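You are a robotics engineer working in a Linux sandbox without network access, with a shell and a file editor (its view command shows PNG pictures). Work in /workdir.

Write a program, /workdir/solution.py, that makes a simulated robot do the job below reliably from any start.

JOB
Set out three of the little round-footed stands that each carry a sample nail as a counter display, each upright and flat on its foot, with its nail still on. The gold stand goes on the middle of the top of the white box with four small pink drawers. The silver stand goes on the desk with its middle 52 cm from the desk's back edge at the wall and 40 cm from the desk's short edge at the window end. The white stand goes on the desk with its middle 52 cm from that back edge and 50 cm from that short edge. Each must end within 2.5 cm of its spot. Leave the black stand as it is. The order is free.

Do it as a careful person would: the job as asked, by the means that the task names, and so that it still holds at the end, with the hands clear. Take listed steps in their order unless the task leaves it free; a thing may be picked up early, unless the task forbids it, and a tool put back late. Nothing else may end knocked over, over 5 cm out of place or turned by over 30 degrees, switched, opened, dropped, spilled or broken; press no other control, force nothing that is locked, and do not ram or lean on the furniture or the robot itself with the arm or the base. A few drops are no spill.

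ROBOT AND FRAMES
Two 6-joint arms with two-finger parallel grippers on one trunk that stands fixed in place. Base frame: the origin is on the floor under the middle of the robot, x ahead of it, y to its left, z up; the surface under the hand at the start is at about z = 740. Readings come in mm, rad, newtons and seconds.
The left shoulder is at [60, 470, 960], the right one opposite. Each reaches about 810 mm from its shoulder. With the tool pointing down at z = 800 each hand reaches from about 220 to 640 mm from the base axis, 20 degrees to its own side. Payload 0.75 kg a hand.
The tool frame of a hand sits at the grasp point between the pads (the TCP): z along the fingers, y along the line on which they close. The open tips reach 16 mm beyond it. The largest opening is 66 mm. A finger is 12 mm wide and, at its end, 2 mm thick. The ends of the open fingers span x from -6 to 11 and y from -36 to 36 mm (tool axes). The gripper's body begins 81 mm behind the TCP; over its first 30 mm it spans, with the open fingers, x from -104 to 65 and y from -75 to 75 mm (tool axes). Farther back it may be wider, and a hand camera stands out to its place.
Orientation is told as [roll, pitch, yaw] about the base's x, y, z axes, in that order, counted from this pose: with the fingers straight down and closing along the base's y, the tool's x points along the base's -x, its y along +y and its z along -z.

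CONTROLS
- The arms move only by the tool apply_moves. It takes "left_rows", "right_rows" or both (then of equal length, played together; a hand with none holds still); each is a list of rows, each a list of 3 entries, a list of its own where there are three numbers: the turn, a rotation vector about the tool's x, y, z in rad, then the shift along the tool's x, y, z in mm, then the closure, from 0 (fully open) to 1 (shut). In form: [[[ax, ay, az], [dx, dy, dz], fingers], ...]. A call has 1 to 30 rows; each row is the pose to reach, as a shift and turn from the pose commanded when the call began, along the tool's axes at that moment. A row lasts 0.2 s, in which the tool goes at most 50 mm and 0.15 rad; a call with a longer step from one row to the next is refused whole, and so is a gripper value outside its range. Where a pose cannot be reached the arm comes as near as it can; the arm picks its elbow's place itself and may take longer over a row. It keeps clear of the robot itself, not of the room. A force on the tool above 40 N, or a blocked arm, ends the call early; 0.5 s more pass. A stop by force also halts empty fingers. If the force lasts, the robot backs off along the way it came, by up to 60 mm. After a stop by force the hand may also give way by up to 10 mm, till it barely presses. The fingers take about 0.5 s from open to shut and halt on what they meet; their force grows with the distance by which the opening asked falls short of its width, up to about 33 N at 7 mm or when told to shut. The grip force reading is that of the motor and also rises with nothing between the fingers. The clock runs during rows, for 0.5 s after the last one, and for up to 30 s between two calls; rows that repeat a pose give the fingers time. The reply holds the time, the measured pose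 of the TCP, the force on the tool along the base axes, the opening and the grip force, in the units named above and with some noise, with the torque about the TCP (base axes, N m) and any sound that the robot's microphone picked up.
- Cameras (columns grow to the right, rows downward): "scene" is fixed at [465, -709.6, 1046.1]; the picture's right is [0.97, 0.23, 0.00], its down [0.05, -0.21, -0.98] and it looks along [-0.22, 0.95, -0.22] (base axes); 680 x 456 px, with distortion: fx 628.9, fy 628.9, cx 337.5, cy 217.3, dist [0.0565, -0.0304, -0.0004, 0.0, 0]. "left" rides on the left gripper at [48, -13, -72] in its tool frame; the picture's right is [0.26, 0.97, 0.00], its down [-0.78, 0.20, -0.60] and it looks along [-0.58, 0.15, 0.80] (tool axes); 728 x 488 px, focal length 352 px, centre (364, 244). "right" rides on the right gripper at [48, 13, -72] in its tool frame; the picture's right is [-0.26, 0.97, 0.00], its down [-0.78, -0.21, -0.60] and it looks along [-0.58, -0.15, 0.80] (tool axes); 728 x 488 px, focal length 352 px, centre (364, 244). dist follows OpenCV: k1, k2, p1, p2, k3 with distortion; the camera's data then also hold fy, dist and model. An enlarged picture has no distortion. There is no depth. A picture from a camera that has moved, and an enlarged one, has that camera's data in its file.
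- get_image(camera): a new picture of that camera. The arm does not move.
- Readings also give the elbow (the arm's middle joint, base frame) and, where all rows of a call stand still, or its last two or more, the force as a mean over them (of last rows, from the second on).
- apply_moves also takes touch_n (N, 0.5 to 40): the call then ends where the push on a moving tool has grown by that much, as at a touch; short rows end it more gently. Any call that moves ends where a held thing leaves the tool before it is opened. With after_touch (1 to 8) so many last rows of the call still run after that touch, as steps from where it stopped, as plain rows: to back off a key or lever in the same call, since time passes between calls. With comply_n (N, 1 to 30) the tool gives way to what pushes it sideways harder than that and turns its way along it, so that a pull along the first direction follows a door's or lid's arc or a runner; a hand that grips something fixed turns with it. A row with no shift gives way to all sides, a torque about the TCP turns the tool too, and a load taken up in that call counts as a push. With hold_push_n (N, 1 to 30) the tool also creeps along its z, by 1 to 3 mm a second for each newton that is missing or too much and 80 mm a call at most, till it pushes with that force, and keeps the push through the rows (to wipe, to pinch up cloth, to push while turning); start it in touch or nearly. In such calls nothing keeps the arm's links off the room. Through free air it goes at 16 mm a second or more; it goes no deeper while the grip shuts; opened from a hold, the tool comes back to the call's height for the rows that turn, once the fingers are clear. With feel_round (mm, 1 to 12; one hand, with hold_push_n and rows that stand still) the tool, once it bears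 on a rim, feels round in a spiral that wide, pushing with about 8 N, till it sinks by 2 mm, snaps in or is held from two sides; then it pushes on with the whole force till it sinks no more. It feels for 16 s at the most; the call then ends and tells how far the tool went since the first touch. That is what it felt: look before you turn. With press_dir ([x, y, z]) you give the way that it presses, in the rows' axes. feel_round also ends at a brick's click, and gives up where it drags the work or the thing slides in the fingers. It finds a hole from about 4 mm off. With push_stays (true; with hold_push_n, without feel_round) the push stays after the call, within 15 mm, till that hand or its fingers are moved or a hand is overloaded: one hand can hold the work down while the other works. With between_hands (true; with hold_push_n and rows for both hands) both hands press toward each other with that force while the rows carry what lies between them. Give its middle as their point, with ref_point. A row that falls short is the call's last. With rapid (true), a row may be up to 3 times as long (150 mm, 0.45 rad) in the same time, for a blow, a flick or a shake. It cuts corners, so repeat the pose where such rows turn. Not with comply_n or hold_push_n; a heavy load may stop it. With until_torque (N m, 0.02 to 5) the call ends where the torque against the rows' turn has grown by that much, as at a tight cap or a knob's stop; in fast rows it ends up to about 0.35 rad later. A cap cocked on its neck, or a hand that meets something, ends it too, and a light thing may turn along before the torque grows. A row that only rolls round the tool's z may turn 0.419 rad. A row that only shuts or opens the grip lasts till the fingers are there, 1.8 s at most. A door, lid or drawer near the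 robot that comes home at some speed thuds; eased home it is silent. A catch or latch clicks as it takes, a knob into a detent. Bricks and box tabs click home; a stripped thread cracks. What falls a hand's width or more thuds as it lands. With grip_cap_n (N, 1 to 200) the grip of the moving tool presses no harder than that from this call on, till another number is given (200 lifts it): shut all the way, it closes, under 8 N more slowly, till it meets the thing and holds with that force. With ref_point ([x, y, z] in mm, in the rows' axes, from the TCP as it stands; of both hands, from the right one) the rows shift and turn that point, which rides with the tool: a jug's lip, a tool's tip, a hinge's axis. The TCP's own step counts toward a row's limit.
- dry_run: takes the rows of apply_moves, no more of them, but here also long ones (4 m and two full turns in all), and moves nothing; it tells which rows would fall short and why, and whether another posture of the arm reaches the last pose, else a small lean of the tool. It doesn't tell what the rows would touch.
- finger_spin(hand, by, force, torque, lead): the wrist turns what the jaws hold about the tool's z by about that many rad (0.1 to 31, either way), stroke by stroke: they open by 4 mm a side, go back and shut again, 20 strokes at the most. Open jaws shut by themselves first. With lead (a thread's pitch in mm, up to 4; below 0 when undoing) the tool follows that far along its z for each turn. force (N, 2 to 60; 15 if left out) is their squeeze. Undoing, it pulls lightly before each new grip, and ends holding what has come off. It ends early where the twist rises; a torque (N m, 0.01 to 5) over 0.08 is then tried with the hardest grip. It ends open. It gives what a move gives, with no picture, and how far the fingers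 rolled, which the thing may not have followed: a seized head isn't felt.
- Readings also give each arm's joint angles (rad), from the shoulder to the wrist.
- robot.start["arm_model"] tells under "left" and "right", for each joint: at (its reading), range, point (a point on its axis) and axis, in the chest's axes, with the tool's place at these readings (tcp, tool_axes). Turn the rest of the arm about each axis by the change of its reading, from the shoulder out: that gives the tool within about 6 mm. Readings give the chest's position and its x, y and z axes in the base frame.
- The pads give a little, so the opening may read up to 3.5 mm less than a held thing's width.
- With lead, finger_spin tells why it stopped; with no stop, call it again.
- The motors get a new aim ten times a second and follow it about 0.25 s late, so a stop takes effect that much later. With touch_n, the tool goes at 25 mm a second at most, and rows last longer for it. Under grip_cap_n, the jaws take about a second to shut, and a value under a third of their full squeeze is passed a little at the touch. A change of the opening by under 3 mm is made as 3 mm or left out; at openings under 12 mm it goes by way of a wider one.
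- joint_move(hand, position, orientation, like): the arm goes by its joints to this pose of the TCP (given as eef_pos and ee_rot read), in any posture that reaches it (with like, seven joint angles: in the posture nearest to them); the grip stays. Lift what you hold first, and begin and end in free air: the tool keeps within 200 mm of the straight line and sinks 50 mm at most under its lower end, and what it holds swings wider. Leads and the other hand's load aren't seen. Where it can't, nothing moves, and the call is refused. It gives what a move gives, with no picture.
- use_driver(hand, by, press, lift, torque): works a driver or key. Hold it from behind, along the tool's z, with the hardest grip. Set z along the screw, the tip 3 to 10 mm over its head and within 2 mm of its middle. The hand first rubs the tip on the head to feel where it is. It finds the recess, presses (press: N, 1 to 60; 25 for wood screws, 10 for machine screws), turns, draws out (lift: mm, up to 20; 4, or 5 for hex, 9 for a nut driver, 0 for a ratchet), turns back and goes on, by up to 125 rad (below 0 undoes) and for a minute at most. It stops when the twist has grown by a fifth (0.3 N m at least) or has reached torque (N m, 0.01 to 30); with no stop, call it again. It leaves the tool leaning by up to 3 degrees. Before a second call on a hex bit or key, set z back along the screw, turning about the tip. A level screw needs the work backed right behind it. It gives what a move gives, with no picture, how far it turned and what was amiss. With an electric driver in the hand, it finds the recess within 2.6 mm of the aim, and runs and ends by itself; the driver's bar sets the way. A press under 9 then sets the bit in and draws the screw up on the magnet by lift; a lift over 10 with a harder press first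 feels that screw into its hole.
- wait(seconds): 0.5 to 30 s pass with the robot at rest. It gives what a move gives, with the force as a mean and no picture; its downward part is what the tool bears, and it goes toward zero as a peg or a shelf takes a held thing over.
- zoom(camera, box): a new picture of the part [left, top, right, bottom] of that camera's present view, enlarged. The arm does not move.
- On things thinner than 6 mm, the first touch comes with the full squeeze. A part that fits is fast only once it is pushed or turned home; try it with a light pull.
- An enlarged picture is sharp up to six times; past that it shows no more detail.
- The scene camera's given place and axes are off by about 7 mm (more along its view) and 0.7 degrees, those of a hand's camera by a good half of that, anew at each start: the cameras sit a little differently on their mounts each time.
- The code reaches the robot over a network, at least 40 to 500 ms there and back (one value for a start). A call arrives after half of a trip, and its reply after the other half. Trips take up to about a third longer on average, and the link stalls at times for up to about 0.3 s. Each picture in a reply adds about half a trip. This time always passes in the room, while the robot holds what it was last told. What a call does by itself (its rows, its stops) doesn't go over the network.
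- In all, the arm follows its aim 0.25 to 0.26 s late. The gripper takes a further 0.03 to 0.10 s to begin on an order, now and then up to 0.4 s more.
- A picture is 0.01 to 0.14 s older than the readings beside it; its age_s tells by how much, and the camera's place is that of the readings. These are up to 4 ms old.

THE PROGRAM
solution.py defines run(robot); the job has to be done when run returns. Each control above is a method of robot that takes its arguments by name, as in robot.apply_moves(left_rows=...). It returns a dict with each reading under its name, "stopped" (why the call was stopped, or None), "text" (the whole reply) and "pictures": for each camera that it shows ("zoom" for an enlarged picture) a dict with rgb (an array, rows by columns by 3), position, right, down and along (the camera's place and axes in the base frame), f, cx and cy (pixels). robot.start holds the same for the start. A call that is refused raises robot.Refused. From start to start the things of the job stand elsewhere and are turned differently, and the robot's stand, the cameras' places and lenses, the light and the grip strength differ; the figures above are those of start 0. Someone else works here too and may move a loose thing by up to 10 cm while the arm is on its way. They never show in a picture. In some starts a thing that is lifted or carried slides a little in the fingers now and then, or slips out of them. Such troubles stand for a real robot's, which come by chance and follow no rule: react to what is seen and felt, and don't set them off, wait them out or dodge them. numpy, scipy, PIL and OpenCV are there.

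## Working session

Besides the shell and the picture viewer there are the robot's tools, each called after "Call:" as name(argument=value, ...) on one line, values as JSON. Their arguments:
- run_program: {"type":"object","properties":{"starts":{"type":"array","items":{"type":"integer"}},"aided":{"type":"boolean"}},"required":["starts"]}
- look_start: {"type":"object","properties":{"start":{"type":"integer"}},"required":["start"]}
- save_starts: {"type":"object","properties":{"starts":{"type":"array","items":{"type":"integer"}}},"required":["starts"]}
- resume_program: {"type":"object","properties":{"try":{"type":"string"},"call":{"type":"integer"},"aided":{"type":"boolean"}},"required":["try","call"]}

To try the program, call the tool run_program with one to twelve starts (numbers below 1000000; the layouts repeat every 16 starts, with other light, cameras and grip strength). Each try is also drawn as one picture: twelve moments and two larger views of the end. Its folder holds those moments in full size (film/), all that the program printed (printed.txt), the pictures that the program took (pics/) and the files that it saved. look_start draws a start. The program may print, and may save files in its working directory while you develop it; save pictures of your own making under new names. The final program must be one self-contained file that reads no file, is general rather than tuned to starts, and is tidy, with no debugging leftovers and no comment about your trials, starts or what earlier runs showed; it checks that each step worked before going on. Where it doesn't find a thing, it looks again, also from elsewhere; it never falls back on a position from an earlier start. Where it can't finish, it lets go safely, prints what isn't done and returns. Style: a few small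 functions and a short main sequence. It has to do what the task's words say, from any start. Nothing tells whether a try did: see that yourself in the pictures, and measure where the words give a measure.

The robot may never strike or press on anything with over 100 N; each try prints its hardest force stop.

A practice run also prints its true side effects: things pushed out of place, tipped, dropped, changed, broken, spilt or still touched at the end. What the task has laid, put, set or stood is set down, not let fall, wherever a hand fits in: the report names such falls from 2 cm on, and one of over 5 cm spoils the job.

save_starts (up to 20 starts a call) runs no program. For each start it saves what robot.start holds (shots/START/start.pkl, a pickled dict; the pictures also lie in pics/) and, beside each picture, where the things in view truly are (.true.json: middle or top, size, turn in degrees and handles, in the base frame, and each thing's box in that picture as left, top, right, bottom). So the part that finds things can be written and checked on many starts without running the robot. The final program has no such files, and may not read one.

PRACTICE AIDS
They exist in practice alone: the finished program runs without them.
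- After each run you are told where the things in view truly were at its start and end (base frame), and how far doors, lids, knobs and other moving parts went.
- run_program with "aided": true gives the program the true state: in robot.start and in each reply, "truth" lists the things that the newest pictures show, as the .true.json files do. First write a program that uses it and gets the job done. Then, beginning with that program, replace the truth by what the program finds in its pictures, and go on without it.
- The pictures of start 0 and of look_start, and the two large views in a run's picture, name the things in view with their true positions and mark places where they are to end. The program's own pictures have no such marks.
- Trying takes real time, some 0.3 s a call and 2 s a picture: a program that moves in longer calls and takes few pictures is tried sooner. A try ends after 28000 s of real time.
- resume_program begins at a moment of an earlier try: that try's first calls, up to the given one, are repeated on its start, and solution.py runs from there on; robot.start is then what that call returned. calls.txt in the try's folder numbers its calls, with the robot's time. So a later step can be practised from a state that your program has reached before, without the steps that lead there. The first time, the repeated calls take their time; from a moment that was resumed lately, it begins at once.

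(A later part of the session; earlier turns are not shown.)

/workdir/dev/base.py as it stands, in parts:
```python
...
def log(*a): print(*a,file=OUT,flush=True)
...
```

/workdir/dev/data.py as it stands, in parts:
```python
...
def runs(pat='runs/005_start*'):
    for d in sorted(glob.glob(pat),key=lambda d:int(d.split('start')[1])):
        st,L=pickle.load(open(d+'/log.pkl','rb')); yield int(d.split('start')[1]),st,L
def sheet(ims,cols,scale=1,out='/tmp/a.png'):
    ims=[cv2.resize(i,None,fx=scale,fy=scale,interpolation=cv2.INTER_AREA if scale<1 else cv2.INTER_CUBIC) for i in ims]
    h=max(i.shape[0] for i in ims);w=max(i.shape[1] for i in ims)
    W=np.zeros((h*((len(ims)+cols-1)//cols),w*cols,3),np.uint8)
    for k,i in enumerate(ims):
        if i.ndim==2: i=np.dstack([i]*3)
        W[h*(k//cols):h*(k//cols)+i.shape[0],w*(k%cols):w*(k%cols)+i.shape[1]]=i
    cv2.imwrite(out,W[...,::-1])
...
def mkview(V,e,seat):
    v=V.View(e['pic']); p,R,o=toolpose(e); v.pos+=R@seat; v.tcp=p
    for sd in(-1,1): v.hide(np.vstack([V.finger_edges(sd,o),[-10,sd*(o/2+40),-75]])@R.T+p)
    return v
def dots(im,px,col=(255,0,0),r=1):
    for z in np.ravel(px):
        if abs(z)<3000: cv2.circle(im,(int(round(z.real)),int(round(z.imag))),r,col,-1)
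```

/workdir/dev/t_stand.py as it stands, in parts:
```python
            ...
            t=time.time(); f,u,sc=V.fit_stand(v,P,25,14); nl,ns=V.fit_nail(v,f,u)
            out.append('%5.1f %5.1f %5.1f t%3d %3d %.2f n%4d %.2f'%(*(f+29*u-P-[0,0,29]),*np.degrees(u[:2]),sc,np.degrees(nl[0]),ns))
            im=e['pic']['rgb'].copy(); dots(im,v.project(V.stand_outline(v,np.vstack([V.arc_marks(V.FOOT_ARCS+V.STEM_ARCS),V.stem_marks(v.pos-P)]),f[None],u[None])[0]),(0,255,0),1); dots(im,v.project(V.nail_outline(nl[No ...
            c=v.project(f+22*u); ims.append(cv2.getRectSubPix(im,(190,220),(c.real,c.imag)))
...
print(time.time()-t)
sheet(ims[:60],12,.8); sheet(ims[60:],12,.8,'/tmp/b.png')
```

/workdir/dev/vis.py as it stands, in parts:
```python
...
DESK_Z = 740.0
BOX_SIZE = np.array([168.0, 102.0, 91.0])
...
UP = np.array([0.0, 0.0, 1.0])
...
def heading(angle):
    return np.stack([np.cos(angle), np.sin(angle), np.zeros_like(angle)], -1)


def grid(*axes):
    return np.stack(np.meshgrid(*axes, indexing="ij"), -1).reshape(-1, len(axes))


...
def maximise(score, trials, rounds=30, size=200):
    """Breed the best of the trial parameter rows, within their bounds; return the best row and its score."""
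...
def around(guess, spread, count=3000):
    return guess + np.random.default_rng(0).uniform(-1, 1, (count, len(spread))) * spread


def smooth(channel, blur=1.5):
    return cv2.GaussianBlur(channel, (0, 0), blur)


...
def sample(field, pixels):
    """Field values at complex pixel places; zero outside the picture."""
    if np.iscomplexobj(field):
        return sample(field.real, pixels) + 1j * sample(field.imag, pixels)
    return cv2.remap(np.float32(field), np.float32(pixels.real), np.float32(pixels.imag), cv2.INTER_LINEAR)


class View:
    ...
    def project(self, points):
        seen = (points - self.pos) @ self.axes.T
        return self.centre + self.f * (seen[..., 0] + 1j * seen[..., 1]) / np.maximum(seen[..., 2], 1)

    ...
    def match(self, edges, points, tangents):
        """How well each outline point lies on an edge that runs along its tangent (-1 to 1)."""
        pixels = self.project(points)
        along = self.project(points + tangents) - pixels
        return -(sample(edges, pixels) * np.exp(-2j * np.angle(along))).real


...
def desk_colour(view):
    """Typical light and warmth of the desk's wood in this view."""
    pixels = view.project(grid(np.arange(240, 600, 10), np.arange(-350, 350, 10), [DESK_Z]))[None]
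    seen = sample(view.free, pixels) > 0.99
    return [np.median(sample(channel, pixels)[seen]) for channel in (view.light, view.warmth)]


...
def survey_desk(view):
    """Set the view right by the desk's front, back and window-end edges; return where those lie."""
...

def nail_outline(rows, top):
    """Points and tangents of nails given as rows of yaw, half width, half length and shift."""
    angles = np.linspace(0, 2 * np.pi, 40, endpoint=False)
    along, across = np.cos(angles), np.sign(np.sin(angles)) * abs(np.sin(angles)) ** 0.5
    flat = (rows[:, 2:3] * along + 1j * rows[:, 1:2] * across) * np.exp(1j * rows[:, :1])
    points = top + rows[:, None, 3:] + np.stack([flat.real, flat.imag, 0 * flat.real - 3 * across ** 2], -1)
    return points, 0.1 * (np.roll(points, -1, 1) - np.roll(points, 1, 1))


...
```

View /tmp/a.png

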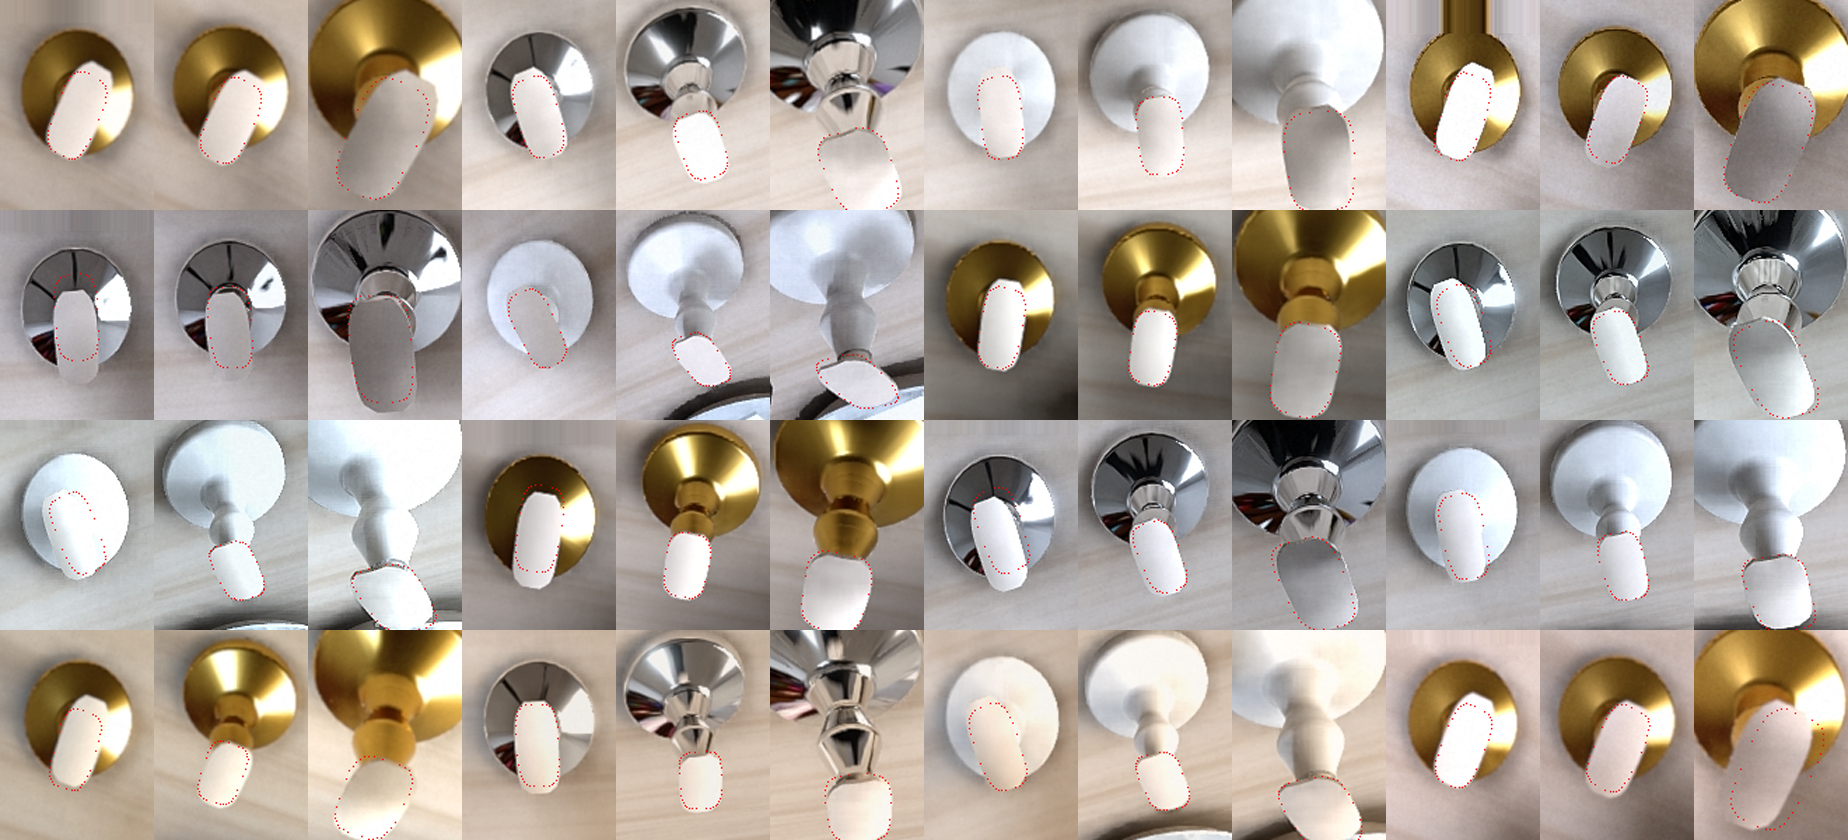

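```bash
cd /workdir && python3 - <<'E'
s=open('dev/vis.py').read()
a=s.index('def nail_outline')
s=s[:a]+'''def nail_outline(tops, yaws):
    """Points and tangents of the rims of nails with these middles and directions."""
    circle = heading(np.linspace(0, 2 * np.pi, 36, endpoint=False))
    along, across = (np.sign(circle) * abs(circle) ** 0.6).T[:2, :, None]
    points = (tops[:, None] + 13 * along * (heading(yaws)[:, None] + 0.14 * UP)
              + 7 * across * heading(yaws + np.pi / 2)[:, None])
    return points, 0.02 * (np.roll(points, -1, 1) - np.roll(points, 1, 1))


def fit_nail(view, foot, up):
    """Direction of the nail on this stand, and how well its outline fits."""
    edges = view.edges(1.5)

    def score(rows):
        points, tangents = nail_outline(rows[:, :3], rows[:, 3])
        return np.average(view.match(edges, points, tangents), 1, np.linalg.norm(tangents, axis=-1))

    best, fit = maximise(score, around([*foot + 45.5 * up, 0], [2, 2, 1, np.pi]))
    return best[3], fit


def box_points(rows, spots):
    """Base-frame places of spots (-1 to 1 along both sides) on box tops given as rows of x, y, z and yaw."""
    along, across = (spots * BOX_SIZE[:2] / 2).T[..., None]
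    return rows[:, None, :3] + along * heading(rows[:, 3:4]) + across * heading(rows[:, 3:4] + np.pi / 2)


def box_score(view, blur):
    """A score for box tops: an outline and a seam round a plain, white face."""
    steps = np.linspace(-0.94, 0.94, 14)
    lines = np.vstack([grid(steps, [-1, 1]), grid([-1, 0, 1], steps[::2] + 0.07)])
    nudged = lines + 0.01 * (abs(lines[:, ::-1]) == 1) * [1, 0] + 0.01 * (abs(lines[:, 1:]) < 1) * [0, 1]
    face = grid([-0.85, -0.55, -0.25, 0.25, 0.55, 0.85], [-0.75, -0.25, 0.25, 0.75])
    light, warmth = desk_colour(view)
    pinkness = np.log((view.rgb[..., [0, 2]].mean(2) + 15) / (view.rgb[..., 1] + 15))
    white = (smooth(view.light) > light - 0.1) & (smooth(view.warmth) < warmth + 0.08) & (smooth(pinkness) < 0.07)
    edges = view.edges(blur)
    flaws = view.free * np.maximum(~white, abs(view.edges(1.5)))

    def score(rows):
        points = box_points(rows, lines)
        outline = view.match(edges, points, box_points(rows, nudged) - points).mean(1)
        return outline - sample(flaws, view.project(box_points(rows, face))).mean(1)

    return score


def find_box(view):
    trials = grid(np.arange(260, 680, 9), np.arange(-100, 420, 9), [DESK_Z + BOX_SIZE[2]], np.radians(np.arange(0, 186, 6)))
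    rough, _ = maximise(box_score(view, 4), trials, rounds=8)
    return maximise(box_score(view, 2), around(rough, [6, 6, 0, 0.08], 500), rounds=10)
'''
open('dev/vis.py','w').write(s)
E
cat > dev/t_box.py <<'E'
import sys; sys.path.insert(0,'dev')
from data import *
import vis as V,time
np.set_printoptions(suppress=True,linewidth=200)
S=pickle.load(open('dev/seat.pkl','rb')); ims=[]
for s,st,L in runs():
    out=[]
    for e in L[:3]:
        B=e['known']['nail art organiser']
        v=mkview(V,e,S[s,'left']); V.survey_desk(v); t=time.time(); b,sc=V.find_box(v)
        out.append('%5.0f %5.0f yaw %4.0f  %.2f'%(*(b[:2]-B['centre'][:2]),(np.degrees(b[3])-B['yaw']+90)%180-90,sc))
        im=e['pic']['rgb'].copy(); dots(im,v.project(V.box_points(b[None],V.grid([-1,0,1],[-1,0,1]))),r=3); ims.append(im[100:400,250:650])
    print(s,' | '.join(out),round(time.time()-t,1))
sheet(ims,6,.7)
E
python3 dev/t_box.py
python3 - <<'E'
import re
s=open('/workdir/dev/t_stand.py').read()
s=s.replace("np.degrees(nl[0])","(np.degrees(nl)+90)%180-90").replace("V.nail_outline(nl[None],f+44*u)","V.nail_outline((f+45.5*u)[None],np.array([nl]))").replace("sheet(ims[:60],12,.8); ","")
open('/workdir/dev/t_stand.py','w').write(s)
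E
python3 dev/t_stand.py
```

```text
1    -8    -6 yaw    0  0.44 |    -8    -6 yaw   -0  0.44 |    -7    -6 yaw   -0  0.46 0.7
2   224   -32 yaw   89  0.33 |   257   -22 yaw   89  0.24 |   -24     8 yaw   -1  0.38 0.7
3    -2    -9 yaw   -0  0.50 |     1    -9 yaw   -0  0.51 |     1    -8 yaw   -0  0.41 0.7
5    11    -1 yaw    0  0.37 |   267    20 yaw   39  0.26 |     9    -1 yaw    0  0.46 0.7
6    -8    -2 yaw    0  0.46 |    -7     1 yaw    0  0.43 |    -6     1 yaw    0  0.44 0.7
7     8    -8 yaw    0  0.45 |     8    -2 yaw   -0  0.44 |     9    -4 yaw    0  0.45 0.7
8     1    -4 yaw   -0  0.32 |     2    -3 yaw    0  0.40 |     0    11 yaw    0  0.36 0.6
11    -1   -17 yaw   -0  0.48 |    -3   -18 yaw    0  0.49 |    -2   -15 yaw   -0  0.46 0.6
14    -7    -6 yaw    0  0.48 |    -8    -7 yaw    0  0.48 |    -6    -4 yaw    0  0.37 0.7
15    -3    -1 yaw    0  0.45 |    -3    -1 yaw    1  0.42 |    -1     0 yaw    1  0.43 0.7
 1 g   5.7  -3.4  -6.9 t  0   0 0.60 n  -2 0.43 |   4.9  -4.1  -5.4 t -1   0 0.58 n  -7 0.46 |   1.5  -4.8  -3.3 t -1  -1 0.57 n  -1 0.51 |  -0.6  -4.9  -2.6 t -1   0 0.58 n  -6 0.48
 1 s   5.0   5.0  -5.8 t -1  -1 0.51 n   4 0.50 |   2.4  10.3  -2.0 t -1   0 0.44 n   3 0.77 |  -1.0   8.9  -0.1 t -1   0 0.51 n   4 0.56 |  -2.4   8.7   0.8 t -1   0 0.48 n   3 0.54
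 1 w   5.7   3.8  -0.7 t  0  -1 0.66 n   2 0.68 |   1.3   7.6   2.2 t -2   0 0.57 n   1 0.56 |  -0.8   7.8   2.3 t -1   0 0.59 n   2 0.65 |  -1.5   7.5   1.6 t -1   0 0.61 n   2 0.72
 2 g   3.1  -2.5  -0.8 t  1  -1 0.46 n   2 0.47 |   1.0  -2.6  -0.9 t -2   0 0.58 n   1 0.44 |   0.7  -4.3   0.2 t  0  -1 0.58 n  -1 0.59 |  -0.1  -4.5   0.3 t  0   0 0.61 n  -1 0.74
 2 s  -5.8  -5.5  -4.7 t -6   0 0.56 n  -4 0.29 |  -2.4  -5.5  -5.8 t -2   0 0.55 n   1 0.39 |   2.3  -6.4  -3.9 t -1   0 0.54 n   1 0.45 |   4.1  -6.8  -1.3 t  2  -1 0.56 n   1 0.54
 2 w  -3.7  -4.5  -0.1 t  1   0 0.61 n   2 0.63 |   1.7 -14.5  -3.1 t  0   1 0.61 n   5 0.52 |   4.7 -12.9  -1.3 t  0   2 0.54 n  11 0.40 |   5.4 -12.0  -0.5 t  0   1 0.47 n  17 0.44
 3 g   1.4  -3.8  -4.6 t  0   0 0.58 n   6 0.45 |   0.3  -4.9  -1.6 t  0   0 0.61 n   1 0.63 |  -0.9  -4.7  -1.7 t -1   0 0.65 n   1 0.71 |  -1.8  -4.4  -1.1 t -1   1 0.67 n   0 0.63
 3 s   5.4   0.5  -4.6 t  0   2 0.47 n   0 0.58 |   4.9   0.8  -0.7 t  0   0 0.43 n   0 0.73 |   2.6   0.4  -0.4 t  0   0 0.49 n   1 0.62 |   1.2  -0.3   0.6 t  0  -1 0.47 n   1 0.60
 3 w   4.1   0.7  -2.4 t -1   3 0.60 n  13 0.35 |   2.6   2.5   1.9 t -1  -1 0.56 n   0 0.59 |   0.3   2.3   1.5 t -1   0 0.49 n   0 0.43 |  -0.2   1.6   1.6 t -1  -1 0.51 n   3 0.42
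 5 g   3.3  10.5  -4.1 t -6  -2 0.60 n  -3 0.46 |  11.0   6.2  -0.2 t -1  -1 0.62 n   0 0.73 |   8.0   3.9   0.9 t -1  -2 0.67 n   0 0.72 |   6.7   2.8   1.8 t  0  -2 0.69 n   0 0.58
 5 s  -4.0   0.5  -2.1 t -4   2 0.48 n   0 0.37 |   3.4  -2.5  -5.5 t  0   0 0.46 n  -3 0.55 |   0.8  -1.9   1.7 t  0  -1 0.47 n   0 0.56 |   1.0  -0.6   3.9 t  2   0 0.52 n  -1 0.47
 5 w  -2.2   1.2   1.3 t  0   1 0.59 n   0 0.52 |   0.3  -2.4   0.8 t  0   0 0.58 n  -3 0.55 |   1.3  -1.2   2.2 t  0   0 0.57 n  -1 0.47 |   1.7  -0.9   2.5 t  0   0 0.56 n   1 0.42
 6 g   7.5   1.9  -7.2 t  1  -3 0.55 n   1 0.47 |   7.9  -3.6  -2.4 t -2  -2 0.58 n  -4 0.58 |   3.7  -3.7  -1.6 t -2  -2 0.67 n  -3 0.49 |   2.0  -3.4  -1.1 t -2  -1 0.67 n  -3 0.65
 6 s   3.3  -1.7  -5.2 t -2   0 0.51 n   2 0.50 |   5.2   2.6  -2.1 t -1   0 0.43 n  -1 0.70 |   1.7   2.4   0.7 t -1   0 0.48 n   0 0.64 |   0.3   2.9   1.8 t -1   0 0.47 n   0 0.43
 6 w   2.7  -2.0  -1.0 t  0   1 0.62 n   2 0.52 |   1.5   2.0   2.3 t -1   0 0.59 n   2 0.56 |   0.5   2.6   2.5 t  0   0 0.59 n   2 0.43 |   0.2   2.8   2.4 t  0   0 0.55 n  -8 0.45
 7 g   5.4  -0.3  -5.4 t  0  -1 0.59 n   4 0.42 |   3.8  -0.8  -5.2 t -2  -1 0.59 n   7 0.43 |   1.5  -0.6  -2.4 t -2   2 0.56 n  -1 0.41 |   1.4  -3.3  -1.7 t  0  -1 0.58 n   0 0.61
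 7 s  -0.9 -11.7  -4.9 t -5   0 0.53 n  -4 0.43 |  13.3  -8.4  -1.0 t -3   0 0.42 n  -3 0.63 |   9.8  -5.0   2.0 t -2   0 0.50 n  -1 0.58 |   7.3  -3.0   3.5 t -3   2 0.44 n   0 0.44
 7 w  -3.0  -8.0  -0.6 t -3   3 0.63 n   0 0.54 |   6.3  -8.0   0.3 t -2   1 0.57 n  -1 0.67 |   6.6  -5.5   1.9 t  0   1 0.59 n   0 0.51 |   6.2  -4.4   1.6 t -1   1 0.54 n   0 0.44
 8 g  -1.4   0.3  -2.2 t  0   0 0.56 n   5 0.46 |   0.6   3.0  -2.3 t  1   0 0.59 n   2 0.74 |   2.1   2.2  -1.8 t  0   0 0.65 n   2 0.64 |   2.1   1.7  -0.9 t  0   0 0.68 n   2 0.46
 8 s   5.4 -13.5  12.0 t -3   5 0.41 n   3 0.63 |  14.7  -8.6  -1.5 t -2   5 0.41 n   3 0.64 |  11.5  -5.2  -2.7 t -2   5 0.45 n   3 0.62 |   9.5  -4.3  -0.3 t -1   4 0.46 n   5 0.64
 8 w   7.8 -14.1  -2.2 t -2   4 0.58 n   6 0.55 |  10.1  -8.8   1.0 t -2   4 0.54 n   6 0.47 |   7.6  -4.8   0.3 t -2   3 0.54 n   5 0.64 |   6.8  -3.5   0.4 t -1   3 0.54 n   5 0.63
11 g   7.2 -10.3  -5.6 t -1   0 0.59 n  -1 0.44 |   5.1 -11.4  -4.0 t -1   0 0.56 n   0 0.47 |  -1.0 -11.5  -2.8 t -2   0 0.56 n  -3 0.50 |  -4.7  -8.6  -2.7 t -4   5 0.51 n   7 0.36
11 s   4.2   5.0  -5.9 t -3   1 0.52 n   3 0.50 |   3.8   4.6  -4.5 t -2   0 0.56 n   4 0.47 |  -0.0   4.6  -2.0 t -5   0 0.49 n  -1 0.42 |  -1.1   4.8   1.2 t -1   0 0.55 n   3 0.55
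11 w   4.6   3.4  -1.1 t -1   0 0.61 n   1 0.59 |  -1.4  10.4   3.7 t -1  -1 0.59 n   2 0.69 |  -4.1   9.6   3.2 t  0   0 0.59 n   2 0.63 |  -4.6   9.1   2.5 t -1  -1 0.58 n   4 0.48
14 g   4.5  -3.2  -5.8 t  0  -1 0.58 n   1 0.44 |   1.5  -8.2  -0.7 t -1   0 0.53 n  -3 0.58 |  -1.2  -7.2   0.3 t -1  -1 0.67 n  -4 0.57 |  -2.4  -6.8  -0.3 t -2  -1 0.67 n  -5 0.56
14 s   1.9   7.7  -6.5 t -2   0 0.48 n  -3 0.45 |   4.4   7.3  -6.4 t -1  -3 0.45 n  -7 0.44 |  -7.4   6.8  10.7 t  1   0 0.42 n  -3 0.31 |  -0.9   5.2   1.6 t  0  -3 0.46 n  -4 0.56
14 w   2.6   7.2   0.1 t  0   0 0.60 n  -6 0.53 |  -3.3   9.5   2.1 t  0  -4 0.44 n  -4 0.60 |  -3.7   7.3   1.3 t  0  -4 0.50 n  -3 0.52 |  -4.2   6.3   1.2 t  0  -4 0.52 n   0 0.43
15 g   4.8 -10.7  -5.5 t -3   0 0.60 n   0 0.54 |   3.5  -8.2  -4.6 t -1   0 0.59 n   0 0.53 |   0.3  -6.2  -5.0 t -3   1 0.63 n  -4 0.53 |  -0.2  -5.9  -3.9 t -2   0 0.60 n  -2 0.62
15 s  -2.8   2.2  -5.6 t  0   2 0.53 n   0 0.49 |  -1.3  -0.0  -5.2 t  0   0 0.53 n   1 0.45 |   0.1  -1.1  -3.6 t  0   0 0.49 n   2 0.42 |   0.4  -1.2   0.2 t  1   0 0.55 n   0 0.56
15 w  -2.0   2.9  -0.8 t  1   0 0.53 n   0 0.60 |  -1.8  -5.6  -2.1 t  0  -1 0.55 n   0 0.59 |  -0.1  -6.1  -1.0 t  0   0 0.59 n   0 0.44 |   0.5  -6.1  -0.5 t  0  -1 0.57 n   0 0.52
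0.2907423973083496
```

```bash
cd /workdir && python3 - <<'E'
import pickle,numpy as np
for s in range(0,20):
    d=pickle.load(open(f'shots/{s}/start.pkl','rb'))
    print(s,d['left_eef_pos'],d['right_eef_pos'],np.round(d['pictures']['scene']['position']))
E
grep -n "move\|err" runs/004_start0/log.txt | sed -n 20,75p | cut -c1-170
```

```text
0 [282.9, 64.2, 1084.0] [369.1, -195.7, 992.9] [ 465. -710. 1046.]
1 [336.0, 110.6, 1024.4] [388.4, -154.8, 980.7] [ 235. -678. 1035.]
2 [365.0, 251.4, 1087.2] [345.4, -78.2, 1001.5] [ 748.  618. 1121.]
3 [329.1, 131.0, 1039.8] [310.5, -170.6, 1070.0] [ 200. -676. 1056.]
4 [314.4, 163.0, 1076.2] [268.4, -110.6, 1069.4] [ 544.  741. 1221.]
5 [388.2, 225.1, 1006.2] [271.5, -102.2, 1072.5] [ -30. -514. 1203.]
6 [386.9, 158.3, 981.6] [316.3, -159.6, 1065.9] [ 623. -653. 1151.]
7 [269.6, 108.3, 1063.4] [386.2, -159.2, 982.0] [ 401.  741. 1202.]
8 [402.0, 293.3, 1075.4] [340.6, -97.1, 1031.8] [-140. -449. 1194.]
9 [336.3, 111.7, 1041.3] [380.3, -173.9, 982.8] [ 637.  689. 1138.]
10 [334.4, 116.5, 1038.2] [314.8, -161.7, 1057.0] [ 643. -955. 1232.]
11 [330.8, 125.4, 1026.5] [312.7, -167.0, 1067.4] [ 771. -480. 1058.]
12 [346.1, 75.8, 993.8] [362.9, -206.7, 1031.7] [ 663.  626. 1114.]
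13 [314.0, 164.4, 1045.5] [371.5, -192.4, 979.5] [ 265.  745. 1186.]
14 [345.6, 78.2, 1011.3] [376.1, -182.0, 1009.7] [-206. -448. 1085.]
15 [338.6, 104.8, 1041.6] [360.6, -211.9, 1051.3] [ 628.  643. 1117.]
16 [282.6, 64.8, 1064.6] [349.8, -228.9, 1083.6] [ 704. -557. 1209.]
17 [316.1, 159.2, 1073.3] [329.0, -130.3, 1041.0] [  275. -1026.  1091.]
18 [389.1, 276.2, 1059.8] [336.9, -109.4, 1026.7] [ 134. -603. 1103.]
19 [261.7, 125.9, 1081.6] [326.3, -136.8, 1034.6] [ 286. -667. 1110.]
20:move [ 357. -215.  819.] 0 0
21:   right [ 357. -215.  819.] err [5.3 2.2 4.6] [ 0.6 -0.8 -0.2] [2.95, 1.63, 5.73] 65.9 0.1 None []
22:   right [ 357. -215.  819.] err [-0.1  1.5 -0.1] [ 0.  -0.3  0.3] [2.5, 1.11, 5.44] 65.9 0.1 None []
23:   right [ 357. -215.  819.] err [-0.4  1.2 -0.4] [-0.1 -0.2  0.3] [1.9, 2.1, 4.65] 65.9 0.1 None []
24:move [ 357. -215.  777.] 0 0
25:   right [ 357. -215.  777.] err [-1.2 -0.4  1.2] [-0.2  0.4 -0.2] [1.07, 1.59, 5.33] 65.9 0.0 None []
26:   right [ 357. -215.  777.] err [-1.  -0.4 -1.1] [ 0.   0.4 -0.2] [-1.13, -0.17, 5.95] 65.9 0.2 None []
27:   right [ 357. -215.  777.] err [ 0.6 -0.7 -1.2] [-0.1 -0.   0.2] [2.93, 1.69, 3.8] 65.9 0.0 None []
28:   right [ 357. -215.  777.] err [ 0.2 -0.5 -1.4] [-0.1 -0.   0.2] [-0.95, -1.44, 3.41] 65.9 0.0 None []
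29:   right [ 357. -216.  776.] err [-0.2  0.1 -0.8] [ 0.2 -0.1 -0.3] [0.13, -0.35, 2.5] 14.1 8.8 None []
30:   right [ 357. -215.  775.] err [ 0.   0.  -0.1] [0. 0. 0.] [0.84, -0.09, 3.53] 14.1 8.9 None []
32:move [ 357. -215.  794.] 0 0
33:   right [ 357. -215.  794.] err [ -5.7  -5.  -13.2] [-1.3  1.6  0.2] [-1.22, -0.64, -10.23] 13.8 8.6 None []
34:   right [ 357. -215.  794.] err [0.2 0.3 0.6] [-0.1  0.1  0.1] [0.35, -0.1, -9.74] 13.8 8.1 None []
36:   right [ 357. -215.  795.] err [0.4 0.2 0.5] [-0.1 -0.2 -0. ] [1.86, 0.79, -9.66] 13.4 18.9 None []
37:   right [ 358. -214.  795.] err [0.3 0.2 0.4] [ 0.1 -0.1  0. ] [0.86, 0.07, -8.81] 13.4 18.9 None []
38:move [ 417. -165.  794.] 45 0
39:   right [ 417. -165.  794.] err [ 3.2  3.1 12. ] [ 1.  -1.1 -0.3] [-12.39, -10.47, 1.1] 13.4 19.1 None []
40:   right [ 417. -165.  794.] err [1.8 1.6 3.6] [ 0.4 -0.4  0.1] [-1.78, -1.01, 4.47] 13.4 18.8 None []
41:   right [ 417. -165.  794.] err [0.6 0.3 0.6] [ 0.2 -0.2  0.1] [-1.87, -0.85, 3.31] 13.4 18.8 None []
43:   right [ 418. -165.  791.] err [-0.1 -0.2 -0.3] [-0.1  0.1  0. ] [2.53, 2.92, 4.92] 13.4 18.8 None []
45:   right [ 418. -165.  786.] err [ 0.  -0.1  1.1] [0. 0. 0.] [2.56, 2.62, 4.57] 13.4 19.0 None []
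47:   right [ 418. -165.  783.] err [-0.1  0.  -0.2] [0. 0. 0.] [2.5, 2.74, 4.64] 13.4 19.1 None []
49:   right [ 417. -165.  779.] err [ 0.  -0.1  0.3] [0. 0. 0.] [2.58, 2.85, 4.67] 13.4 18.9 None []
51:   right [ 417. -165.  776.] err [ 0.1 -0.2  0.1] [0. 0. 0.] [2.67, 2.91, 5.11] 13.4 19.1 None []
53:   right [ 418. -165.  772.] err [0.6 0.3 2.2] [ 0.2 -0.2  0. ] [-4.04, -3.18, 7.6] 12.8 33.0 None []
55:   right [ 418. -165.  770.] err [0.1 0.  3.6] [0. 0. 0.] [-6.5, -4.83, 11.68] 12.5 32.9 None []
57:   right [ 418. -165.  769.] err [-0.1  0.3  3.4] [0. 0. 0.] [-9.52, -9.06, 17.04] 12.5 33.2 None []
59:   right [ 418. -165.  769.] err [1.  0.5 3.5] [ 0.1 -0.1  0.2] [-9.57, -8.26, 21.92] 12.5 32.8 None []
61:   right [ 419. -164.  768.] err [0.9 0.8 3.6] [ 0.3 -0.3 -0. ] [-11.62, -10.35, 25.88] 12.2 33.1 None []
63:   right [ 420. -163.  772.] err [ -0.8  -2.3 -14. ] [-0.2  0.6 -0.1] [-0.27, -1.2, 12.39] 46.1 0.1 None []
65:move [ 419.2 -165.7  837.9] 45 0
66:   right [ 419. -166.  838.] err [ -6.2  -3.7 -23.2] [-1.9  2.1 -0.1] [-1.28, -1.47, -8.7] 46.1 0.0 None []
67:   right [ 419. -166.  838.] err [-1.3  0.5 -1.1] [-0.1 -0.1 -0.1] [3.59, 2.82, -7.33] 46.1 0.0 None []
69:move [ 337. -105.  894.] 0 25
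70:   right [ 337. -105.  894.] err [ 3.  -2.   5.5] [ 0.2 -1.2 -0.2] [7.52, 11.74, -4.8] 65.9 0.0 None []
71:move [ 337. -105.  819.] 0 25
72:   right [ 337. -105.  819.] err [ 0.2  6.8 18.5] [ 1.2 -0.9  0.1] [1.73, 2.59, 5.24] 65.9 0.1 None []
73:   right [ 337. -105.  819.] err [-0.7  1.4  0.6] [ 0.3 -0.2  0.1] [0.38, 3.95, 5.58] 65.9 0.0 None []
74:   right [ 337. -105.  819.] err [ 0.6 -0.5 -0.4] [ 0.1 -0.   0.2] [0.23, 2.27, 4.93] 65.9 0.1 None []
75:move [ 337. -105.  777.] 0 25
76:   right [ 337. -105.  777.] err [-0.3 -3.4 -3.7] [-0.7  0.4 -0.2] [-1.73, -3.07, 5.38] 65.9 0.1 None []
77:   right [ 337. -105.  777.] err [ 0.4 -1.5 -3.5] [-0.1  0.1 -0.2] [-2.83, -5.36, 4.19] 65.9 0.0 None []
78:   right [ 337. -105.  777.] err [-0.5 -0.9 -3.4] [-0.2  0.2  0. ] [-1.87, -5.54, 0.88] 65.9 0.0 None []
79:   right [ 337. -105.  777.] err [-0.8 -1.  -3.4] [-0.3  0.3  0.1] [-0.94, -3.5, -2.59] 65.9 0.0 None []
80:   right [ 337. -105.  777.] err [-1.  -1.3 -2.9] [-0.6  0.1  0. ] [-0.57, -1.51, -3.9] 65.9 0.1 None []
81:   right [ 336. -106.  774.] err [1.  1.2 1.3] [ 0.4 -0.3  0.1] [1.81, 2.66, -3.72] 14.1 9.4 None []
82:   right [ 337. -105.  775.] err [-0.1 -0.1  0. ] [0. 0. 0.] [3.99, 8.33, 0.01] 14.1 9.3 None []
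84:move [ 337. -105.  794.] 0 25
85:   right [ 337. -105.  794.] err [-2.  -2.5 -6.8] [-0.8  0.6  0.1] [0.48, 2.16, -10.18] 14.1 9.4 None []
86:   right [ 337. -105.  794.] err [-0.4 -0.4 -0.1] [-0.1  0.1  0.1] [2.88, 5.8, -9.61] 14.1 9.4 None []
88:   right [ 337. -105.  794.] err [0.4 0.3 1.2] [ 0.1 -0.1  0. ] [4.09, 7.9, -9.25] 13.8 24.0 None []
89:   right [ 337. -105.  795.] err [0.1 0.  0.2] [0. 0. 0.] [4.01, 8.09, -8.61] 13.8 24.6 None []
90:move [397. -55. 794.] 45 25
91:   right [397. -55. 794.] err [ 0.2  3.6 15.3] [ 1.4 -0.5 -0.1] [-9.44, -10.92, 3.71] 13.8 24.1 None []
92:   right [397. -55. 794.] err [1.3 1.1 4.2] [ 0.5 -0.4  0. ] [-1.83, -1.95, 4.89] 13.8 23.9 None []
```

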